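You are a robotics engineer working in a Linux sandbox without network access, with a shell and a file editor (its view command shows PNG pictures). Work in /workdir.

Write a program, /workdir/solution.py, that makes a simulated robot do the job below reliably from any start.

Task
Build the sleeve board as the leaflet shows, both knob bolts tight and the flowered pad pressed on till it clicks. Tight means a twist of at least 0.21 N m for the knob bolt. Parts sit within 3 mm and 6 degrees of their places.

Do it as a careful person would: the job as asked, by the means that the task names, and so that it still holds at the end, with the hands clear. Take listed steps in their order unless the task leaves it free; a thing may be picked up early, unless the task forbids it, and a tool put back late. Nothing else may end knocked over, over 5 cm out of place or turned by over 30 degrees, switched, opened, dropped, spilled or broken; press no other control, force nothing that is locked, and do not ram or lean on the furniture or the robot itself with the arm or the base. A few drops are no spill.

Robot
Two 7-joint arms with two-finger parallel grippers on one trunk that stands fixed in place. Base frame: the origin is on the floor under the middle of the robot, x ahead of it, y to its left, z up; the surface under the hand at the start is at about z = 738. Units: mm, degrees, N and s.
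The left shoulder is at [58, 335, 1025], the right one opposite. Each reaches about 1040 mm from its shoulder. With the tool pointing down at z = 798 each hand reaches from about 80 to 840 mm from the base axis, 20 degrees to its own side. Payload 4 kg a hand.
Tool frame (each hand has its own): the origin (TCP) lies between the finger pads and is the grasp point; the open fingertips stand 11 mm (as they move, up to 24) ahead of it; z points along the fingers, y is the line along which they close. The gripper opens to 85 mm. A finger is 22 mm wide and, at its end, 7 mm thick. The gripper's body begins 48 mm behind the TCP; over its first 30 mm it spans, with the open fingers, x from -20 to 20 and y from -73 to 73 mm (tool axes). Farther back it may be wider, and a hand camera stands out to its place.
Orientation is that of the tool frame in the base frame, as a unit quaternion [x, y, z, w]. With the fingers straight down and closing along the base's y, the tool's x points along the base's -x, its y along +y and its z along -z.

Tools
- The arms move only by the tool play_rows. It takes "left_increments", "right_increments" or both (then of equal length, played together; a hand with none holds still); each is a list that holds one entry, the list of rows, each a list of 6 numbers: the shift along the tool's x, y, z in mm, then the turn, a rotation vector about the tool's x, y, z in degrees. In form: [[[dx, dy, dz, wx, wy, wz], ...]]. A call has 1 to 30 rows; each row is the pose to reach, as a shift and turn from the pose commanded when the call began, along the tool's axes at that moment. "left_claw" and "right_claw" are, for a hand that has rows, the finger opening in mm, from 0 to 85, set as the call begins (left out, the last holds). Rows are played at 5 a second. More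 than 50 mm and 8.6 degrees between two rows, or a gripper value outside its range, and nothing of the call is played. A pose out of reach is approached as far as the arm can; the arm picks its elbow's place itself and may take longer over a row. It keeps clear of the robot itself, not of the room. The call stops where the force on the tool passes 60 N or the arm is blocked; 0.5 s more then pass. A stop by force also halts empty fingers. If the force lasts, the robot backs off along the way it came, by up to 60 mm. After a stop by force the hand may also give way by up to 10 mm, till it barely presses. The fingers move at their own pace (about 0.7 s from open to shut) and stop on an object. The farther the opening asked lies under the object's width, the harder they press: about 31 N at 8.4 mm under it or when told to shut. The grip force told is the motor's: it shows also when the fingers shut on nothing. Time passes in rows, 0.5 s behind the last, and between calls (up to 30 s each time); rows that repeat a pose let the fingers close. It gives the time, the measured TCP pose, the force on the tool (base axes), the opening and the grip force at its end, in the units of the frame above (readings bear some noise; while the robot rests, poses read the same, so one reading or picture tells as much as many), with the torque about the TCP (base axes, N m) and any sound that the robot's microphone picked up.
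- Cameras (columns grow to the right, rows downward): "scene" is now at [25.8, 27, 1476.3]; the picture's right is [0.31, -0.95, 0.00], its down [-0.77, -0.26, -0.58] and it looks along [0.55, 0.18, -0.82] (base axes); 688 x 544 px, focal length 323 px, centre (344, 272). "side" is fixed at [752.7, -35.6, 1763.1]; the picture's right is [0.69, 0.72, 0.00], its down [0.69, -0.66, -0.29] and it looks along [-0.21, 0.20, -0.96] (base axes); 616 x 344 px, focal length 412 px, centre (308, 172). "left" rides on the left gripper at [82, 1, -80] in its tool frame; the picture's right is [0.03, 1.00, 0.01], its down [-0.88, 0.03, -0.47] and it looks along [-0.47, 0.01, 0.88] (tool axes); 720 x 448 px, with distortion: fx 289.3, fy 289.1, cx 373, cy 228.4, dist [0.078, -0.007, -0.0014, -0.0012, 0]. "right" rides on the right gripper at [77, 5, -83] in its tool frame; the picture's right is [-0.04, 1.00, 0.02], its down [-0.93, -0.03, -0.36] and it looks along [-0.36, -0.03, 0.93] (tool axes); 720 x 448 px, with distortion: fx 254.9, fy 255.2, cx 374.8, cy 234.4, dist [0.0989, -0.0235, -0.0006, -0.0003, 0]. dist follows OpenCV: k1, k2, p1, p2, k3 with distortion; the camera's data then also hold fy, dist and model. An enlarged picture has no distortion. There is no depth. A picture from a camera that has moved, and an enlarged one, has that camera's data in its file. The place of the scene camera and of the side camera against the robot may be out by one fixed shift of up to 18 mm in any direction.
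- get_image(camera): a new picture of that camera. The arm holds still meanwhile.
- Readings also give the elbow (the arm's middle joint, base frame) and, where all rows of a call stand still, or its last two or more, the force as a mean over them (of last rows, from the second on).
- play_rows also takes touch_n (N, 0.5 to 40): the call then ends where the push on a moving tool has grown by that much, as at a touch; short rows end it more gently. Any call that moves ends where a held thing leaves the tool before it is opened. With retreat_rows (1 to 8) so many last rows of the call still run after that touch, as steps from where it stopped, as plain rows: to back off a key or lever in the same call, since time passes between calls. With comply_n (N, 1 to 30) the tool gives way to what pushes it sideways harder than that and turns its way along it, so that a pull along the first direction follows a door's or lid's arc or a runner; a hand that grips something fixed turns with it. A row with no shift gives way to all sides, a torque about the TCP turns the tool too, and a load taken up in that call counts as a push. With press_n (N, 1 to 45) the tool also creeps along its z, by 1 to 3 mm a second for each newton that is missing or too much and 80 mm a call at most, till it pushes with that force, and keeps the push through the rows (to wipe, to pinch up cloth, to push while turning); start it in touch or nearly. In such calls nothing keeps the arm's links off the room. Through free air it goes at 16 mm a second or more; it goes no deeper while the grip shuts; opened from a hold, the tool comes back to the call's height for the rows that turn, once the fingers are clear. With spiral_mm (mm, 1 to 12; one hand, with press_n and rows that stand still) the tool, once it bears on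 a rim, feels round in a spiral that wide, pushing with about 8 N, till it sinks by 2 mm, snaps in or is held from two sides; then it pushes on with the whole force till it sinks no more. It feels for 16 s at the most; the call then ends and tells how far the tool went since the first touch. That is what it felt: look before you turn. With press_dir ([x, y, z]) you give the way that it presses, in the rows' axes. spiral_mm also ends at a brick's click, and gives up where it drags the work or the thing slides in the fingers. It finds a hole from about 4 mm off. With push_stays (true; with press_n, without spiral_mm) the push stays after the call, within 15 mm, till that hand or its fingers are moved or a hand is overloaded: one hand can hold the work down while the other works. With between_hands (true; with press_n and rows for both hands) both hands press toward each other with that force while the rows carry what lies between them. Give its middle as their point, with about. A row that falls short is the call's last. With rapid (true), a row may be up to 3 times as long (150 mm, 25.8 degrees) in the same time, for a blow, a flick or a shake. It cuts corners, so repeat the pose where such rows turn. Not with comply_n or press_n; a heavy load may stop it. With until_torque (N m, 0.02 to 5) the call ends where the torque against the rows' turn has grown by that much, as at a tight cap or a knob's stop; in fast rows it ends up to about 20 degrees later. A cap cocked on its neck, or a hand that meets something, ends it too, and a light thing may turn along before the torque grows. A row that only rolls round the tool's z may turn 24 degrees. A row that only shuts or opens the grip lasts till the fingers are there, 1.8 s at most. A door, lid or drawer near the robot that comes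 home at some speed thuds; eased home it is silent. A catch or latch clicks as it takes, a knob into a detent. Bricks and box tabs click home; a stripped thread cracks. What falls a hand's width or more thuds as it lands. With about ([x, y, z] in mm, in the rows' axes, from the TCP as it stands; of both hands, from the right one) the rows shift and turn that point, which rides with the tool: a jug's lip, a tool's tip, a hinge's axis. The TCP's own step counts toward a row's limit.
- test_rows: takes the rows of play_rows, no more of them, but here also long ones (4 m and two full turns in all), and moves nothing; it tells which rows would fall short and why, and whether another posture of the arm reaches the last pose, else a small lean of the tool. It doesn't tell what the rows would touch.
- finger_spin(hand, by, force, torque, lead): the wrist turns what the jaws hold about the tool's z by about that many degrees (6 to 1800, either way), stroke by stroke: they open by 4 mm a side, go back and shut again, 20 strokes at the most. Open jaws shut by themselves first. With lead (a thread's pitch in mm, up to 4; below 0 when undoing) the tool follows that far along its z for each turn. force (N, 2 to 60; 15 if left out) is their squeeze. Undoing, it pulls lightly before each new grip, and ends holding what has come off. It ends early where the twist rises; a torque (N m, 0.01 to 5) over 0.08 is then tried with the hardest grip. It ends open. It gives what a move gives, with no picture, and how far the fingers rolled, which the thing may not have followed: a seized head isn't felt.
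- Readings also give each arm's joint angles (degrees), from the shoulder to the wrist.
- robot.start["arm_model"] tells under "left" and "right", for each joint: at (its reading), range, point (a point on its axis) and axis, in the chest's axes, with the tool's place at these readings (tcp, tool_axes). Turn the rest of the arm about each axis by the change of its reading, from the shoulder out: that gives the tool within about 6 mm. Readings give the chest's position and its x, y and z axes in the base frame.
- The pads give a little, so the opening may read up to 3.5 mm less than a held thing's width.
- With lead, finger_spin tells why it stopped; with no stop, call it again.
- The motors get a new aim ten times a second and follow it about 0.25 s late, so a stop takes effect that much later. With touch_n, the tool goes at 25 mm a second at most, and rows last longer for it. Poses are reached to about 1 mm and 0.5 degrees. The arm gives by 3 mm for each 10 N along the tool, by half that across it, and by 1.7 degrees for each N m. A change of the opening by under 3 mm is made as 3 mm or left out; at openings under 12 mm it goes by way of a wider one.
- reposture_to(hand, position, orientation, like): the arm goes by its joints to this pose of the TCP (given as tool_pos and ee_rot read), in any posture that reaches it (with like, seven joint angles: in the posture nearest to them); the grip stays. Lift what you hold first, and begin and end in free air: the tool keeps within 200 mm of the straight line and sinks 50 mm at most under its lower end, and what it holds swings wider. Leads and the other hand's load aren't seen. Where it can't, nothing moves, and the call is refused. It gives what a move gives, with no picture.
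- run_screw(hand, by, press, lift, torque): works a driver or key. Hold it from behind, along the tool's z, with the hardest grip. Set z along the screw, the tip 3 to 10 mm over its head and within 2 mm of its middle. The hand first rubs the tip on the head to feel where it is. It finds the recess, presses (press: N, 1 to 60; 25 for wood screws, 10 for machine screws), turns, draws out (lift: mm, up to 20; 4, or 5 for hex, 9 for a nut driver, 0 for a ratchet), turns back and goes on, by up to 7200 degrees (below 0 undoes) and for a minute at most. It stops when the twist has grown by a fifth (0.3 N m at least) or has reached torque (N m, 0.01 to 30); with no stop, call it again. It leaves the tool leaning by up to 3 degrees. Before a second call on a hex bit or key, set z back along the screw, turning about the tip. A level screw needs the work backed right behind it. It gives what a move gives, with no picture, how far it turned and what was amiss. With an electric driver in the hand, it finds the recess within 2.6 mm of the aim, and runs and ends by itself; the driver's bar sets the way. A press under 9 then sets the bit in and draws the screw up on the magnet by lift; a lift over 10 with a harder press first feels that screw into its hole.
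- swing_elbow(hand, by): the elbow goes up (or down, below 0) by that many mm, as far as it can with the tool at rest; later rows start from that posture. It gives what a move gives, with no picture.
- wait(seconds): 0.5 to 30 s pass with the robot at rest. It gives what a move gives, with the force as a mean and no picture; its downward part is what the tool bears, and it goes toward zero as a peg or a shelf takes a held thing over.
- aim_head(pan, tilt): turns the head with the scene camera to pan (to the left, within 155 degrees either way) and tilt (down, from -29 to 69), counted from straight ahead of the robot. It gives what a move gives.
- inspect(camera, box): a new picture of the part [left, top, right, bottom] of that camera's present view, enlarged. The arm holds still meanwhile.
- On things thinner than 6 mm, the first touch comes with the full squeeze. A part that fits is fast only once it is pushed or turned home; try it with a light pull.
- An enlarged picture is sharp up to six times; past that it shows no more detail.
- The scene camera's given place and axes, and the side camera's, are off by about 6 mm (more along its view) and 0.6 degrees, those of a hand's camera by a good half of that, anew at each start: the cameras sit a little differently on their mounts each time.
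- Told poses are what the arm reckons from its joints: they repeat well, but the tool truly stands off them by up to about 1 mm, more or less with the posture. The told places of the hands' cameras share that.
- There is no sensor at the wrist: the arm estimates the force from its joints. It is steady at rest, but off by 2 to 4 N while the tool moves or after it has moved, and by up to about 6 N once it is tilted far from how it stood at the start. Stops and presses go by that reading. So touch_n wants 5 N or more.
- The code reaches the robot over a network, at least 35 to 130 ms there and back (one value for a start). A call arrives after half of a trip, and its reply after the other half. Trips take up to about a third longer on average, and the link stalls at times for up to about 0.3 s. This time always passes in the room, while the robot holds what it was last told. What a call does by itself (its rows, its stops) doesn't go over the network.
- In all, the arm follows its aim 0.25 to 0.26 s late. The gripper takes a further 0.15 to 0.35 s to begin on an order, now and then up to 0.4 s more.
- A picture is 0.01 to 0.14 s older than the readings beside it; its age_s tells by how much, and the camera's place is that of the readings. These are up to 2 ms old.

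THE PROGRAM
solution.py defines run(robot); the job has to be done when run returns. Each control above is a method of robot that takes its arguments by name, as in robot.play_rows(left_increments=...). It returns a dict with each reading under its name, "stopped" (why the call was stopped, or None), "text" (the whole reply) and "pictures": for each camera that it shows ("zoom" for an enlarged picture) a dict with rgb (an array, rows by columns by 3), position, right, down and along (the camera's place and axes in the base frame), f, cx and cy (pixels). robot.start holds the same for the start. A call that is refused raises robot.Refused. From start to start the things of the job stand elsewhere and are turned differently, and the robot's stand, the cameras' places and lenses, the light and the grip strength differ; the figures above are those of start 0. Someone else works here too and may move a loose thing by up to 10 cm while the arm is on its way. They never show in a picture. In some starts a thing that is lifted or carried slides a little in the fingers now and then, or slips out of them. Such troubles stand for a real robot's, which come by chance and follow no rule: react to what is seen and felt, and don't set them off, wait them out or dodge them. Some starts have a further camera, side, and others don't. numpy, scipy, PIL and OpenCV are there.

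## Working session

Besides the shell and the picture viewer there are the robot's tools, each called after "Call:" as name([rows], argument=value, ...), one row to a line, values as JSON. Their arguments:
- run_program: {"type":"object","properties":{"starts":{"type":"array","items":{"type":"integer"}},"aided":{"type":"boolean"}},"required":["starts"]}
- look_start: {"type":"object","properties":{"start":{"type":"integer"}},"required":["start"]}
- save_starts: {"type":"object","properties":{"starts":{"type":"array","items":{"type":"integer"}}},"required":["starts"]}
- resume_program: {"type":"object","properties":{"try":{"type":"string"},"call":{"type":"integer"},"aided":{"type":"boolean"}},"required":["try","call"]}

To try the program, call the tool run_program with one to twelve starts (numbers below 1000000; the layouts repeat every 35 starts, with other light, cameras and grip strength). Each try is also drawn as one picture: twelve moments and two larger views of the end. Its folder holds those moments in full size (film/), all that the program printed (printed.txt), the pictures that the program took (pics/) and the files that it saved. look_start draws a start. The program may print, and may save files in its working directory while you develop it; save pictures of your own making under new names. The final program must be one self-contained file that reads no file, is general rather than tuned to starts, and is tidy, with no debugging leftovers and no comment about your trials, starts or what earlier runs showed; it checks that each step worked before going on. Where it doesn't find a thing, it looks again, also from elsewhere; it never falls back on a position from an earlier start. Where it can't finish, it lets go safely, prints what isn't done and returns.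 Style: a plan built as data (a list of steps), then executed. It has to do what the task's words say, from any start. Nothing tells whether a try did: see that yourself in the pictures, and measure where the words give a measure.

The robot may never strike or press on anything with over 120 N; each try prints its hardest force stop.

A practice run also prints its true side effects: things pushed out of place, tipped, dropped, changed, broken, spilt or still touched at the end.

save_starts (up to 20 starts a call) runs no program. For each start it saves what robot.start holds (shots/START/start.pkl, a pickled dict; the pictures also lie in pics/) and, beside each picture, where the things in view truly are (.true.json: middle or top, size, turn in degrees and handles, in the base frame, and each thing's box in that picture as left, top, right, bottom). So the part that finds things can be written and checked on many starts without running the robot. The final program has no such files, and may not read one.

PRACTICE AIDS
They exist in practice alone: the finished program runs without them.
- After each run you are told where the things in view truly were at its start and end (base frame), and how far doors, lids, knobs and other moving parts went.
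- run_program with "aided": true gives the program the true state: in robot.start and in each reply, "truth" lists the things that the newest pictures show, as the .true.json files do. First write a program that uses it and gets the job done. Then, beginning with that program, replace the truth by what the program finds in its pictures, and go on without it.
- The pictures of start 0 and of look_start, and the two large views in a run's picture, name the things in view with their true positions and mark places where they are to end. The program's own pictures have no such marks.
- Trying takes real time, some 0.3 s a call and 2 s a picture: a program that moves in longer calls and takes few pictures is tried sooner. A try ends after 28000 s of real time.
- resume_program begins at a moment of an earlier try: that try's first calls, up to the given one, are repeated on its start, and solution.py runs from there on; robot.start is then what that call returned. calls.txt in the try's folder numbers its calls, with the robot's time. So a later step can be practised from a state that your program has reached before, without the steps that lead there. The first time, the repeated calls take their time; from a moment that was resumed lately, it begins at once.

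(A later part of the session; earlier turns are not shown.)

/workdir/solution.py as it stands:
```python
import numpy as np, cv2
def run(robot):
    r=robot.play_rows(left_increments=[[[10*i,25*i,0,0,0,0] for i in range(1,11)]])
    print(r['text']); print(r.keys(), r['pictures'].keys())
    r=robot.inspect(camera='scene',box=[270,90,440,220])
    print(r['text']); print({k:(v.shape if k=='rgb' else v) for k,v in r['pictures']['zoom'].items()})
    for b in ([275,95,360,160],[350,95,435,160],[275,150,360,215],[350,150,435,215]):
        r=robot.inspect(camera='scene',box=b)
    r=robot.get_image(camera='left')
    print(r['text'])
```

```bash
mkdir -p /workdir/dev && cd /workdir && cat > dev/base0.py <<'E'
import numpy as np, cv2, pickle
from scipy.spatial.transform import Rotation as Rot
def unit(v):
    v=np.asarray(v,float); return v/np.linalg.norm(v)
def rot(v): return Rot.from_rotvec(np.asarray(v,float),degrees=True).as_matrix()
def rotvec(R): return Rot.from_matrix(R).as_rotvec(degrees=True)
def pose(R=np.eye(3),p=(0,0,0)):
    T=np.eye(4); T[:3,:3]=R; T[:3,3]=p; return T
def inv(T): return pose(T[:3,:3].T,-T[:3,:3].T@T[:3,3])
def down(az,pitch=0): return rot([0,0,az])@np.diag([1.,-1,-1])@rot([0,pitch,0])
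class Bot:
    def __init__(s,robot):
        s.r=robot; s.st=robot.start; s.n=0; s.log=[]; s.shots=[]
    def call(s,name,**k):
        s.n+=1
        r=getattr(s.r,name)(**k)
        if 'left_tool_pos' in r: s.st=r
        s.log.append((s.n,name,{a:b for a,b in r.items() if a not in('pictures',)}))
        return r
    def T(s,h): return pose(Rot.from_quat(s.st[h+'_ee_rot']).as_matrix(),s.st[h+'_tool_pos'])
    def move(s,h,T,step=45,turn=8,claw=None,hold=0,**k):
        for _ in range(5):
            D=inv(s.T(h))@T; w=rotvec(D[:3,:3]); p=D[:3,3]
            n=max(1,int(np.ceil(max(np.linalg.norm(p)/step,np.linalg.norm(w)/turn))))
            rows=[[*map(float,p*i/n),*map(float,w*i/n)] for i in range(1,n+1)]
            rows+=rows[-1:]*hold
            kk={h+'_increments':[rows[:30]],**k}
            if claw is not None: kk[h+'_claw']=claw
            r=s.call('play_rows',**kk)
            if r['stopped']: print('STOP',r['stopped'])
            if n<=30 or r['stopped']: return r
    def still(s,h,n=1,claw=None,**k):
        kk={h+'_increments':[[[0]*6]*n],**k}
        if claw is not None: kk[h+'_claw']=claw
        return s.call('play_rows',**kk)
    def pic(s,c,box=None):
        r=s.call('get_image',camera=c) if box is None else s.call('inspect',camera=c,box=[float(b) for b in box])
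        p=dict(r['pictures'][c if box is None else 'zoom']); p['n']=s.n; p['cam']=c; p['Tl']=s.T('left'); p['Tr']=s.T('right'); p['box']=box
        s.shots.append({a:b for a,b in p.items() if a!='rgb'})
        return p
    def mount(s,h):
        p=s.r.start['pictures'][h]; st=s.r.start
        return inv(pose(Rot.from_quat(st[h+'_ee_rot']).as_matrix(),st[h+'_tool_pos']))@pose(np.c_[p['right'],p['down'],p['along']],p['position'])
    def zoom(s,h,P,z):
        p=s.r.start['pictures'][h]; C=s.T(h)@s.mount(h) if h!='scene' else pose(np.c_[p['right'],p['down'],p['along']],p['position'])
        q=(inv(C)@[*P,1])[:3]; u=p['f']*q[0]/q[2]+p['cx']; v=p['f']*q[1]/q[2]+p['cy']
        H,W=p['rgb'].shape[:2]; w,hh=W/2/z,H/2/z
        u=np.clip(u,w,W-w); v=np.clip(v,hh,H-hh)
        return s.pic(h,[u-w,v-hh,u+w,v+hh])
    def save(s): pickle.dump((s.log,s.shots),open('log.pkl','wb'))
    def brief(s,h,r=None):
        r=r or s.st
        ex=[l for l in r['text'].split('\n') if not l.startswith(('left_','right_','chest','head pan','clock','left joints','right joints'))]
        print(s.n,r.get('clock'),r[h+'_tool_pos'],'F',r[h+'_ft_force'],'M',r[h+'_torque'],'o',r[h+'_opening'],r[h+'_gripper_force'],r[h+'_joint angles'],ex)
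def truth(robot,name): return [t for t in robot.start['truth'] if t['name']==name]
E
cat dev/base0.py - > solution.py <<'E'
def run(robot):
    b=Bot(robot)
    print(robot.start['truth'][:2])
    def over(h,P,d,az=180,pitch=0):
        M=b.mount(h); R=down(az,pitch); ax=(R@M[:3,:3])[:,2]
        return pose(R,np.array(P)-ax*d-R@M[:3,3])
    def loc(t,x,y,z): return np.array(t['centre'])+rot([0,0,t['yaw']])@[x,y,z]
    pl=truth(robot,'base plank')[0]; ri=truth(robot,'riser block')[0]; bo=truth(robot,'tapered board')[0]; pa=truth(robot,'flowered pad')[0]; st=truth(robot,'hardware stand')[0]
    h='left'
    for P,zs,az in ((loc(pl,-95,0,9),(1.6,),203),(loc(ri,0,0,30),(2,),300),(loc(bo,-85,0,4),(1.6,),202),(loc(bo,85,0,4),(1.6,),202),(loc(pa,0,0,9),(1.5,),198),(np.array([617,87,780]),(4,),180)):
        b.move(h,over(h,P,170,az,0)); b.brief(h)
        for z in zs: b.zoom(h,P,z)
    b.move(h,pose(down(180),[450,400,1000]))
    h='right'
    for P,zs,az in ((loc(st,0,0,15),(1.5,),180),(np.array(truth(robot,'washer')[0]['centre']),(6,),180),(np.array(truth(robot,'knob bolt')[1]['centre']),(3,),180)):
        b.move(h,over(h,P,170,az,0)); b.brief(h)
        for z in zs: p=b.zoom(h,P,z)
    print({k:v for k,v in p.items() if k!='rgb'},p['rgb'].shape)
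    P=np.array(truth(robot,'washer')[0]['centre'])
    b.move(h,over(h,P,250,180,-40)); b.brief(h); b.zoom(h,P,6)
    r=b.call('test_rows',right_increments=[[[0,0,0,0,0,-90],[0,0,0,0,0,-180],[-900,0,0,0,0,0]]]); print({k:v for k,v in r.items() if k!='truth'})
    b.save()
E
```

```text
(no output)
```

Call:
run_program(starts=[0], aided=true)

```text
start 0: the program ran to its end; ended at 25 s after 22 calls; force stops 0; side effects: none; picture: runs/005_start0/film.png
truly, at the start (base frame, mm): base plank middle [566.0, 159.0, 746.0], turned -67.0 degrees; riser block middle [447.0, 490.0, 767.0], turned -141.0 degrees; tapered board middle [600.0, 473.0, 749.0], turned 112.0 degrees; dowel middle [743.0, -50.0, 757.0], turned -92.0 degrees; dowel middle [364.0, 172.0, 757.0], turned -148.0 degrees; dowel middle [617.0, 87.0, 775.0], turned 103.0 degrees; dowel middle [595.0, -228.0, 757.0], turned -29.0 degrees; washer middle [634.0, -88.0, 781.0], turned 88.0 degrees; washer middle [653.0, -154.0, 781.0], turned -77.0 degrees; flowered pad middle [412.0, 210.0, 746.0], turned 108.0 degrees; knob bolt middle [432.0, 11.0, 747.0], turned -177.0 degrees; knob bolt middle [487.0, -98.0, 747.0], turned 92.0 degrees; hardware stand middle [643.0, -121.0, 761.0], turned -74.0 degrees; leaflet middle [876.0, 276.0, 877.0], turned -79.0 degrees
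truly, at the end (base frame, mm): base plank middle [566.0, 159.0, 746.0], turned -67.0 degrees; riser block middle [447.0, 490.0, 767.0], turned -141.0 degrees; tapered board middle [600.0, 473.0, 749.0], turned 112.0 degrees; dowel middle [743.0, -50.0, 757.0], turned -92.0 degrees; dowel middle [364.0, 172.0, 757.0], turned -148.0 degrees; dowel middle [617.0, 87.0, 775.0], turned 103.0 degrees; dowel middle [595.0, -228.0, 757.0], turned -29.0 degrees; washer middle [634.0, -88.0, 781.0], turned 88.0 degrees; washer middle [653.0, -154.0, 781.0], turned -77.0 degrees; flowered pad middle [412.0, 210.0, 746.0], turned 108.0 degrees; knob bolt middle [432.0, 11.0, 747.0], turned -177.0 degrees; knob bolt middle [487.0, -98.0, 747.0], turned 92.0 degrees; hardware stand middle [643.0, -121.0, 761.0], turned -74.0 degrees
823.4] F [0.7, 0.6, 1.9] M [-0.15, 0.13, 0.09] o 85.2 0.1 [-15.1, 45.9, -41.7, 96.1, 36.7, 53.0, 115.9] []
3 4.8 [446.6, 492.6, 864.4] F [-0.1, 0.6, 0.7] M [-0.15, 0.01, -0.08] o 85.2 0.1 [-37.7, 29.6, -20.5, 106.9, 13.6, 45.4, 69.9] []
5 8.2 [634.0, 392.5, 821.4] F [-0.2, 2.2, 1.7] M [-0.36, -0.07, -0.01] o 85.2 0.0 [-25.9, 55.8, -40.9, 73.3, 36.7, 64.4, 140.1] []
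7 9.6 [569.9, 550.3, 821.9] F [0.7, 1.1, 0.5] M [-0.12, 0.24, -0.08] o 85.2 0.2 [-45.2, 53.5, -41.9, 79.5, 37.5, 61.1, 155.0] []
9 12.1 [415.0, 208.2, 820.7] F [1.0, 0.5, 0.3] M [-0.04, 0.22, -0.04] o 85.2 0.2 [-10.0, 36.4, -42.0, 116.9, 38.6, 41.1, 104.7] []
11 14.0 [619.2, 85.6, 848.0] F [-0.7, -0.3, 2.0] M [0.07, 0.02, 0.09] o 85.2 0.1 [5.0, 58.7, -45.0, 62.7, 39.0, 73.0, 134.0] []
14 18.1 [658.7, -120.2, 852.7] F [-0.1, -0.5, 0.1] M [0.12, -0.06, -0.12] o 85.2 0.1 [6.9, 57.9, -32.0, 55.5, 27.9, 73.2, 146.0] []
16 19.8 [649.0, -88.2, 856.4] F [-0.1, 0.9, 1.4] M [-0.13, 0.03, 0.08] o 85.2 0.1 [10.1, 57.9, -31.9, 54.8, 27.8, 73.7, 143.1] []
18 22.0 [502.0, -96.2, 822.7] F [0.5, 0.4, 0.8] M [-0.06, 0.04, 0.0] o 85.2 0.0 [8.3, 44.8, -32.4, 92.3, 28.9, 51.5, 128.4] []
{'position': array([425.5, -90.9, 904.9]), 'right': array([ 0.0406,  0.9989, -0.022 ]), 'down': array([ 0.932 , -0.03  ,  0.3614]), 'along': array([ 0.3604, -0.0352, -0.9321]), 'f': 775.4, 'cx': 364.3, 'cy': 224.6, 'age_s': 0.021, 'n': 19, 'cam': 'right', 'Tl': array([[-9.99998e-01,  1.99998e-03, -5.99994e-06,  4.49800e+02],
       [ 1.99998e-03,  9.99980e-01, -5.99994e-03,  4.00900e+02],
       [-5.99994e-06, -5.99994e-03, -9.99982e-01,  9.98600e+02],
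       [ 0.00000e+00,  0.00000e+00,  0.00000e+00,  1.00000e+00]]), 'Tr': array([[ -1. ,   0. ,   0. , 502. ],
       [  0. ,   1. ,   0. , -96.2],
       [  0. ,   0. ,  -1. , 822.7],
       [  0. ,   0. ,   0. ,   1. ]]), 'box': [np.float64(253.15485271935154), np.float64(159.79342454986687), np.float64(493.15485271935154), np.float64(309.12675788320024)]} (450, 720, 3)
20 24.4 [526.5, -84.6, 887.7] F [-0.6, 0.7, -0.3] M [0.15, 0.12, -0.22] o 85.2 0.0 [52.3, 28.8, 13.4, 120.9, 90.9, 19.2, 52.3] []
{'stopped': None, 'text': 'right hand would fall short: row 3 (row 3: joint 4 at its end (1 is at the shoulder); short by 479.0 mm and 95.0 degrees; no clear posture reaches the last pose from here)', 'right hand would fall short': 'row 3 (row 3: joint 4 at its end (1 is at the shoulder); short by 479.0 mm and 95.0 degrees; no clear posture reaches the last pose from here)', 'pictures': {}}
```

```bash
cd /workdir; cat > dev/mont.py <<'E'
import cv2,glob,sys,numpy as np,os
# usage: mont.py out cols width files...
out,cols,w=sys.argv[1],int(sys.argv[2]),int(sys.argv[3])
ims=[]
for f in sys.argv[4:]:
    i=cv2.imread(f); i=cv2.resize(i,(w,int(i.shape[0]*w/i.shape[1])),interpolation=cv2.INTER_AREA)
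    cv2.putText(i,os.path.basename(f)[:-4],(3,16),0,0.5,(0,255,255),1); ims.append(i)
H=max(i.shape[0] for i in ims); ims=[np.pad(i,((0,H-i.shape[0]),(0,0),(0,0))) for i in ims]
while len(ims)%cols: ims.append(ims[0]*0)
cv2.imwrite(out,np.vstack([np.hstack(ims[k:k+cols]) for k in range(0,len(ims),cols)]))
E
python3 dev/mont.py /tmp/a.png 2 720 $(ls runs/005_start0/pics/*zoom.png | head -6);python3 dev/mont.py /tmp/b.png 2 720 $(ls runs/005_start0/pics/*zoom.png | tail -4); head -c 700 runs/005_start0/printed.txt; ls runs/005_start0
```

```text
[{'name': 'base plank', 'centre': [566.0, 159.0, 746.0], 'size': [376.0, 99.0, 18.0], 'yaw': -67.0, 'tilt': 0, 'foot_top_z': [737.0, 755.0]}, {'name': 'riser block', 'centre': [447.0, 490.0, 767.0], 'size': [176.0, 44.0, 59.0], 'yaw': -141.0, 'tilt': 0, 'foot_top_z': [738.0, 797.0]}]
1 1.6 [531.0, 245.5, 823.4] F [0.7, 0.6, 1.9] M [-0.15, 0.13, 0.09] o 85.2 0.1 [-15.1, 45.9, -41.7, 96.1, 36.7, 53.0, 115.9] []
3 4.8 [446.6, 492.6, 864.4] F [-0.1, 0.6, 0.7] M [-0.15, 0.01, -0.08] o 85.2 0.1 [-37.7, 29.6, -20.5, 106.9, 13.6, 45.4, 69.9] []
5 8.2 [634.0, 392.5, 821.4] F [-0.2, 2.2, 1.7] M [-0.36, -0.07, -0.01] o 85.2 0.0 [-25.9, 55.8, -40.9, 73.3, 36.7, 64.4, 140.1] []
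7 9.6 [569.9, 550.3, 821.9calls.txt
film
film.png
log.pkl
pics
printed.txt
solution.py
```

View /tmp/a.png

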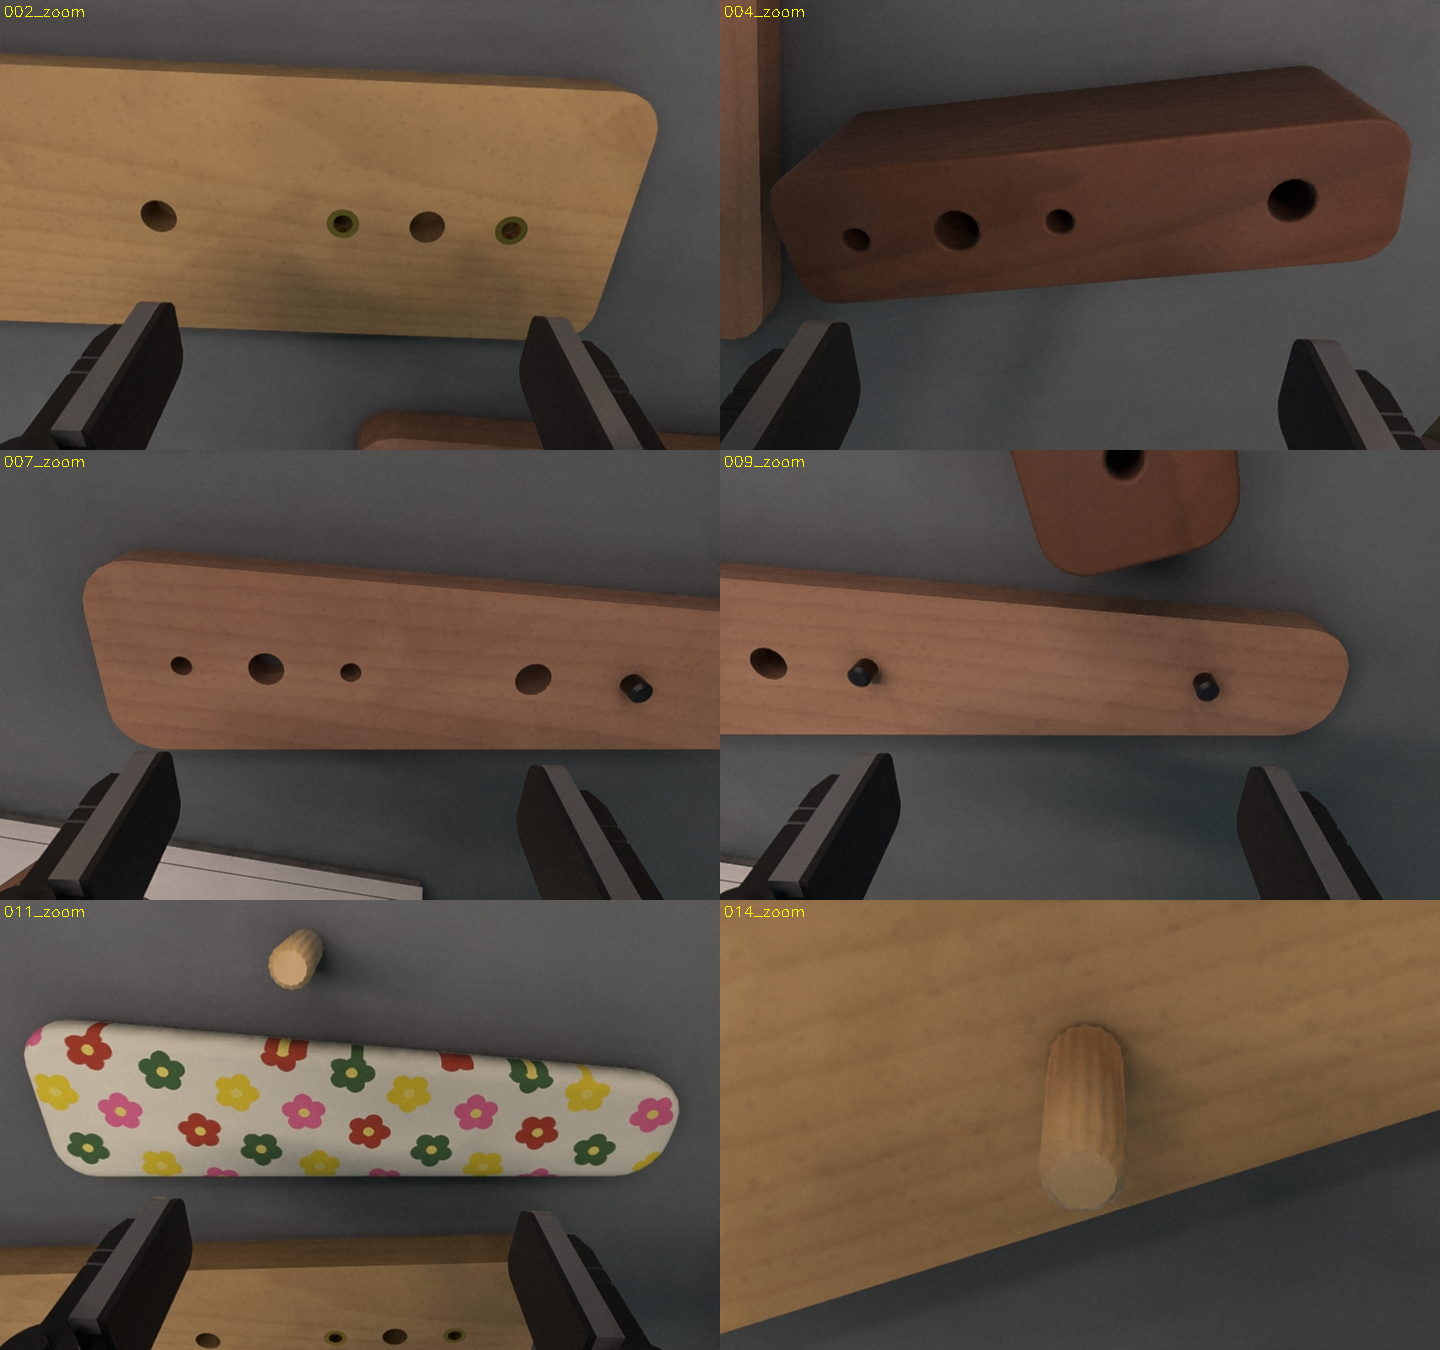

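View /tmp/b.png

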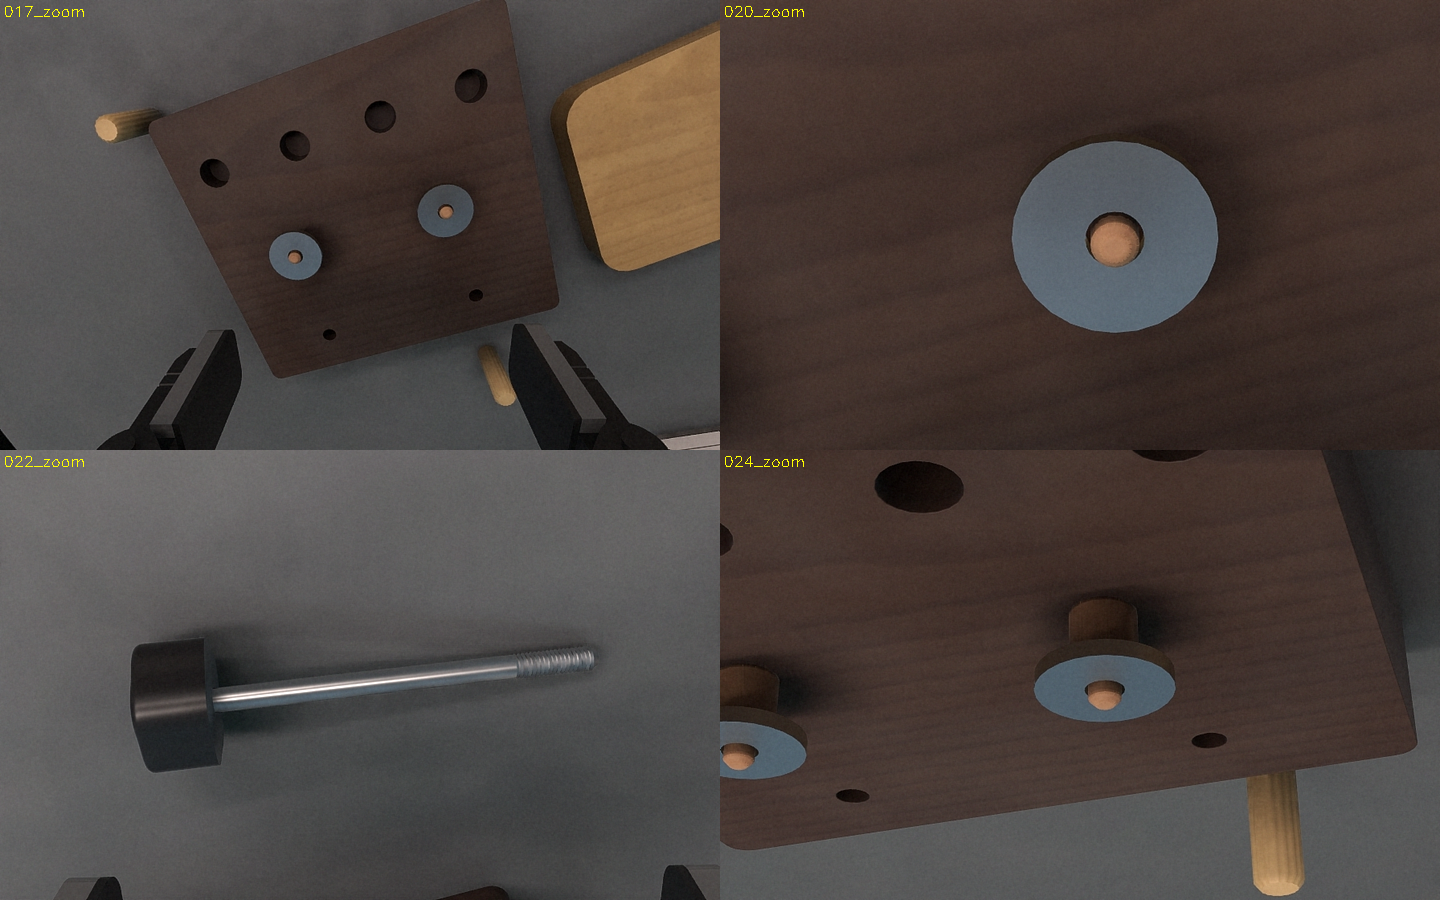

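```bash
cd /workdir; head -12 runs/005_start0/calls.txt | cut -c1-200; sed -i "s/s.shots.append({a:b for a,b in p.items() if a!='rgb'})/p['tag']=getattr(s,'tag',''); p['ql']=s.st['left_joint angles']; p['qr']=s.st['right_joint angles']; s.shots.append({a:b for a,b in p.items() if a!='rgb'})/" dev/base0.py
cat dev/base0.py - > solution.py <<'E'
import time
def run(robot):
    t0=time.time()
    b=Bot(robot)
    def over(h,P,d,az=180,pitch=0,roll=0):
        M=b.mount(h); R=down(az,pitch)@rot([roll,0,0]); ax=(R@M[:3,:3])@unit([0,-0.1,1])
        return pose(R,np.array(P)-ax*d-R@M[:3,3])
    def loc(t,x,y,z): return np.array(t['centre'])+rot([0,0,t['yaw']])@[x,y,z]
    pl=truth(robot,'base plank')[0]; ri=truth(robot,'riser block')[0]; bo=truth(robot,'tapered board')[0]; pa=truth(robot,'flowered pad')[0]; st=truth(robot,'hardware stand')[0]
    def view(h,tag,P,d,az,pitch,z,roll=0):
        b.tag=tag; T=over(h,P,d,az,pitch,roll); b.move(h,T,hold=1); b.log[-1][2]['aim']=T; b.zoom(h,P,z)
    h='left'; P=loc(pl,-85,0,9)
    for az,pitch,d,roll in ((180,0,190,0),(180,25,190,0),(240,-15,220,0),(300,0,190,0),(300,25,250,0),(360,-15,190,0),(360,10,190,20),(360,10,190,-20),(420,0,220,0),(450,-15,190,0),(400,20,300,0)):
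        view(h,'plank',P,d,az,pitch,d/130,roll)
    for az,pitch in ((360,0),(290,-10),(200,-10)):
        view(h,'riser',loc(ri,0,0,30),230,az,pitch,1.6)
        view(h,'board',loc(bo,-80,0,4),250,az,pitch,1.6)
        view(h,'board',loc(bo,80,0,4),250,az,pitch,1.6)
        view(h,'pad',loc(pa,0,0,9),250,az,pitch,1.5)
        view(h,'plank',loc(pl,90,0,9),250,az,pitch,1.5)
    view(h,'pad',loc(pa,0,0,9),250,290,-35,2)
    view(h,'pad',loc(pa,-80,0,9),250,380,-35,4)
    b.move(h,pose(down(330),[300,600,1050]))
    h='right'
    for az,pitch,d,roll in ((180,0,190,0),(180,25,190,0),(120,-15,220,0),(60,0,190,0),(60,25,250,0),(0,-15,190,0),(0,10,190,20),(0,10,190,-20),(-60,0,220,0),(-90,-15,190,0),(-40,20,300,0)):
        view(h,'stand',loc(st,0,0,15),d,az,pitch,d/130,roll)
    for az,pitch in ((0,-30),(90,-20),(180,0)):
        view(h,'bolt',np.array(truth(robot,'knob bolt')[1]['centre']),220,az,pitch,3.5)
        view(h,'dowel',np.array([595,-228,757]),220,az,pitch,6)
    b.move(h,pose(down(30),[300,-600,1050]))
    b.tag='scene'; b.pic('scene')
    b.call('aim_head',pan=70,tilt=35); b.pic('scene')
    b.call('aim_head',pan=-70,tilt=35); b.pic('scene')
    b.save(); print(time.time()-t0)
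E
```

```text
1 1.6 s play_rows
2 1.6 s inspect
3 4.8 s play_rows
4 5.0 s inspect
5 8.2 s play_rows
6 8.2 s inspect
7 9.6 s play_rows
8 9.7 s inspect
9 12.1 s play_rows
10 12.2 s inspect
11 14.0 s play_rows
12 14.1 s inspect
```

Call:
run_program(starts=[0,35,70], aided=true)

```text
start 0: the program ran to its end; ended at 119 s after 97 calls; force stops 0; side effects: none; picture: runs/006_start0/film.png
truly, at the start (base frame, mm): base plank middle [566.0, 159.0, 746.0], turned -67.0 degrees; riser block middle [447.0, 490.0, 767.0], turned -141.0 degrees; tapered board middle [600.0, 473.0, 749.0], turned 112.0 degrees; dowel middle [743.0, -50.0, 757.0], turned -92.0 degrees; dowel middle [364.0, 172.0, 757.0], turned -148.0 degrees; dowel middle [617.0, 87.0, 775.0], turned 103.0 degrees; dowel middle [595.0, -228.0, 757.0], turned -29.0 degrees; washer middle [634.0, -88.0, 781.0], turned 88.0 degrees; washer middle [653.0, -154.0, 781.0], turned -77.0 degrees; flowered pad middle [412.0, 210.0, 746.0], turned 108.0 degrees; knob bolt middle [432.0, 11.0, 747.0], turned -177.0 degrees; knob bolt middle [487.0, -98.0, 747.0], turned 92.0 degrees; hardware stand middle [643.0, -121.0, 761.0], turned -74.0 degrees; leaflet middle [876.0, 276.0, 877.0], turned -79.0 degrees
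truly, at the end (base frame, mm): base plank middle [566.0, 159.0, 746.0], turned -67.0 degrees; riser block middle [447.0, 490.0, 767.0], turned -141.0 degrees; tapered board middle [600.0, 473.0, 749.0], turned 112.0 degrees; dowel middle [743.0, -50.0, 757.0], turned -92.0 degrees; dowel middle [364.0, 172.0, 757.0], turned -148.0 degrees; dowel middle [617.0, 87.0, 775.0], turned 103.0 degrees; dowel middle [595.0, -228.0, 757.0], turned -29.0 degrees; washer middle [634.0, -88.0, 781.0], turned 88.0 degrees; washer middle [653.0, -154.0, 781.0], turned -77.0 degrees; flowered pad middle [412.0, 210.0, 746.0], turned 108.0 degrees; knob bolt middle [432.0, 11.0, 747.0], turned -177.0 degrees; knob bolt middle [487.0, -98.0, 747.0], turned 92.0 degrees
75.94857239723206

start 35: the program ran to its end; ended at 125 s after 97 calls; force stops 0; side effects: none; picture: runs/006_start35/film.png
truly, at the start (base frame, mm): base plank middle [566.0, 159.0, 746.0], turned -67.0 degrees; riser block middle [447.0, 490.0, 767.0], turned -141.0 degrees; tapered board middle [600.0, 473.0, 749.0], turned 112.0 degrees; dowel middle [743.0, -50.0, 757.0], turned -92.0 degrees; dowel middle [364.0, 172.0, 757.0], turned -148.0 degrees; dowel middle [617.0, 87.0, 775.0], turned 103.0 degrees; dowel middle [595.0, -228.0, 757.0], turned -29.0 degrees; washer middle [634.0, -88.0, 781.0], turned 88.0 degrees; washer middle [653.0, -154.0, 781.0], turned -77.0 degrees; flowered pad middle [412.0, 210.0, 746.0], turned 108.0 degrees; knob bolt middle [432.0, 11.0, 747.0], turned -177.0 degrees; knob bolt middle [487.0, -98.0, 747.0], turned 92.0 degrees; hardware stand middle [643.0, -121.0, 761.0], turned -74.0 degrees
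truly, at the end (base frame, mm): base plank middle [566.0, 159.0, 746.0], turned -67.0 degrees; riser block middle [447.0, 490.0, 767.0], turned -141.0 degrees; tapered board middle [600.0, 473.0, 749.0], turned 112.0 degrees; dowel middle [743.0, -50.0, 757.0], turned -92.0 degrees; dowel middle [364.0, 172.0, 757.0], turned -148.0 degrees; dowel middle [617.0, 87.0, 775.0], turned 103.0 degrees; dowel middle [595.0, -228.0, 757.0], turned -29.0 degrees; washer middle [634.0, -88.0, 781.0], turned 88.0 degrees; washer middle [653.0, -154.0, 781.0], turned -77.0 degrees; flowered pad middle [412.0, 210.0, 746.0], turned 108.0 degrees; knob bolt middle [432.0, 11.0, 747.0], turned -177.0 degrees; knob bolt middle [487.0, -98.0, 747.0], turned 92.0 degrees
77.84283113479614

start 70: the program ran to its end; ended at 113 s after 97 calls; force stops 0; side effects: none; picture: runs/006_start70/film.png
truly, at the start (base frame, mm): base plank middle [566.0, 159.0, 746.0], turned -67.0 degrees; riser block middle [447.0, 490.0, 767.0], turned -141.0 degrees; tapered board middle [600.0, 473.0, 749.0], turned 112.0 degrees; dowel middle [743.0, -50.0, 757.0], turned -92.0 degrees; dowel middle [364.0, 172.0, 757.0], turned -148.0 degrees; dowel middle [617.0, 87.0, 775.0], turned 103.0 degrees; dowel middle [595.0, -228.0, 757.0], turned -29.0 degrees; washer middle [634.0, -88.0, 781.0], turned 88.0 degrees; washer middle [653.0, -154.0, 781.0], turned -77.0 degrees; flowered pad middle [412.0, 210.0, 746.0], turned 108.0 degrees; knob bolt middle [432.0, 11.0, 747.0], turned -177.0 degrees; knob bolt middle [487.0, -98.0, 747.0], turned 92.0 degrees; hardware stand middle [643.0, -121.0, 761.0], turned -74.0 degrees
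truly, at the end (base frame, mm): base plank middle [566.0, 159.0, 746.0], turned -67.0 degrees; riser block middle [447.0, 490.0, 767.0], turned -141.0 degrees; tapered board middle [600.0, 473.0, 749.0], turned 112.0 degrees; dowel middle [743.0, -50.0, 757.0], turned -92.0 degrees; dowel middle [364.0, 172.0, 757.0], turned -148.0 degrees; dowel middle [617.0, 87.0, 775.0], turned 103.0 degrees; dowel middle [595.0, -228.0, 757.0], turned -29.0 degrees; washer middle [634.0, -88.0, 781.0], turned 88.0 degrees; washer middle [653.0, -154.0, 781.0], turned -77.0 degrees; flowered pad middle [412.0, 210.0, 746.0], turned 108.0 degrees; knob bolt middle [432.0, 11.0, 747.0], turned -177.0 degrees; knob bolt middle [487.0, -98.0, 747.0], turned 92.0 degrees
74.57850480079651
```

```bash
cd /workdir; ls runs; d=$(ls -d runs/*start0 | tail -1); python3 dev/mont.py /tmp/a.png 3 600 $(ls $d/pics/*scene.png | tail -3); ls $d/pics | wc -l; du -sh $d; df -h /workdir
```

```text
003_start0
005_start0
006_start0
006_start35
006_start70
104
26M	runs/006_start0
Filesystem      Size  Used Avail Use% Mounted on
/dev/vda        252G  1.7G   80G   3% /
```

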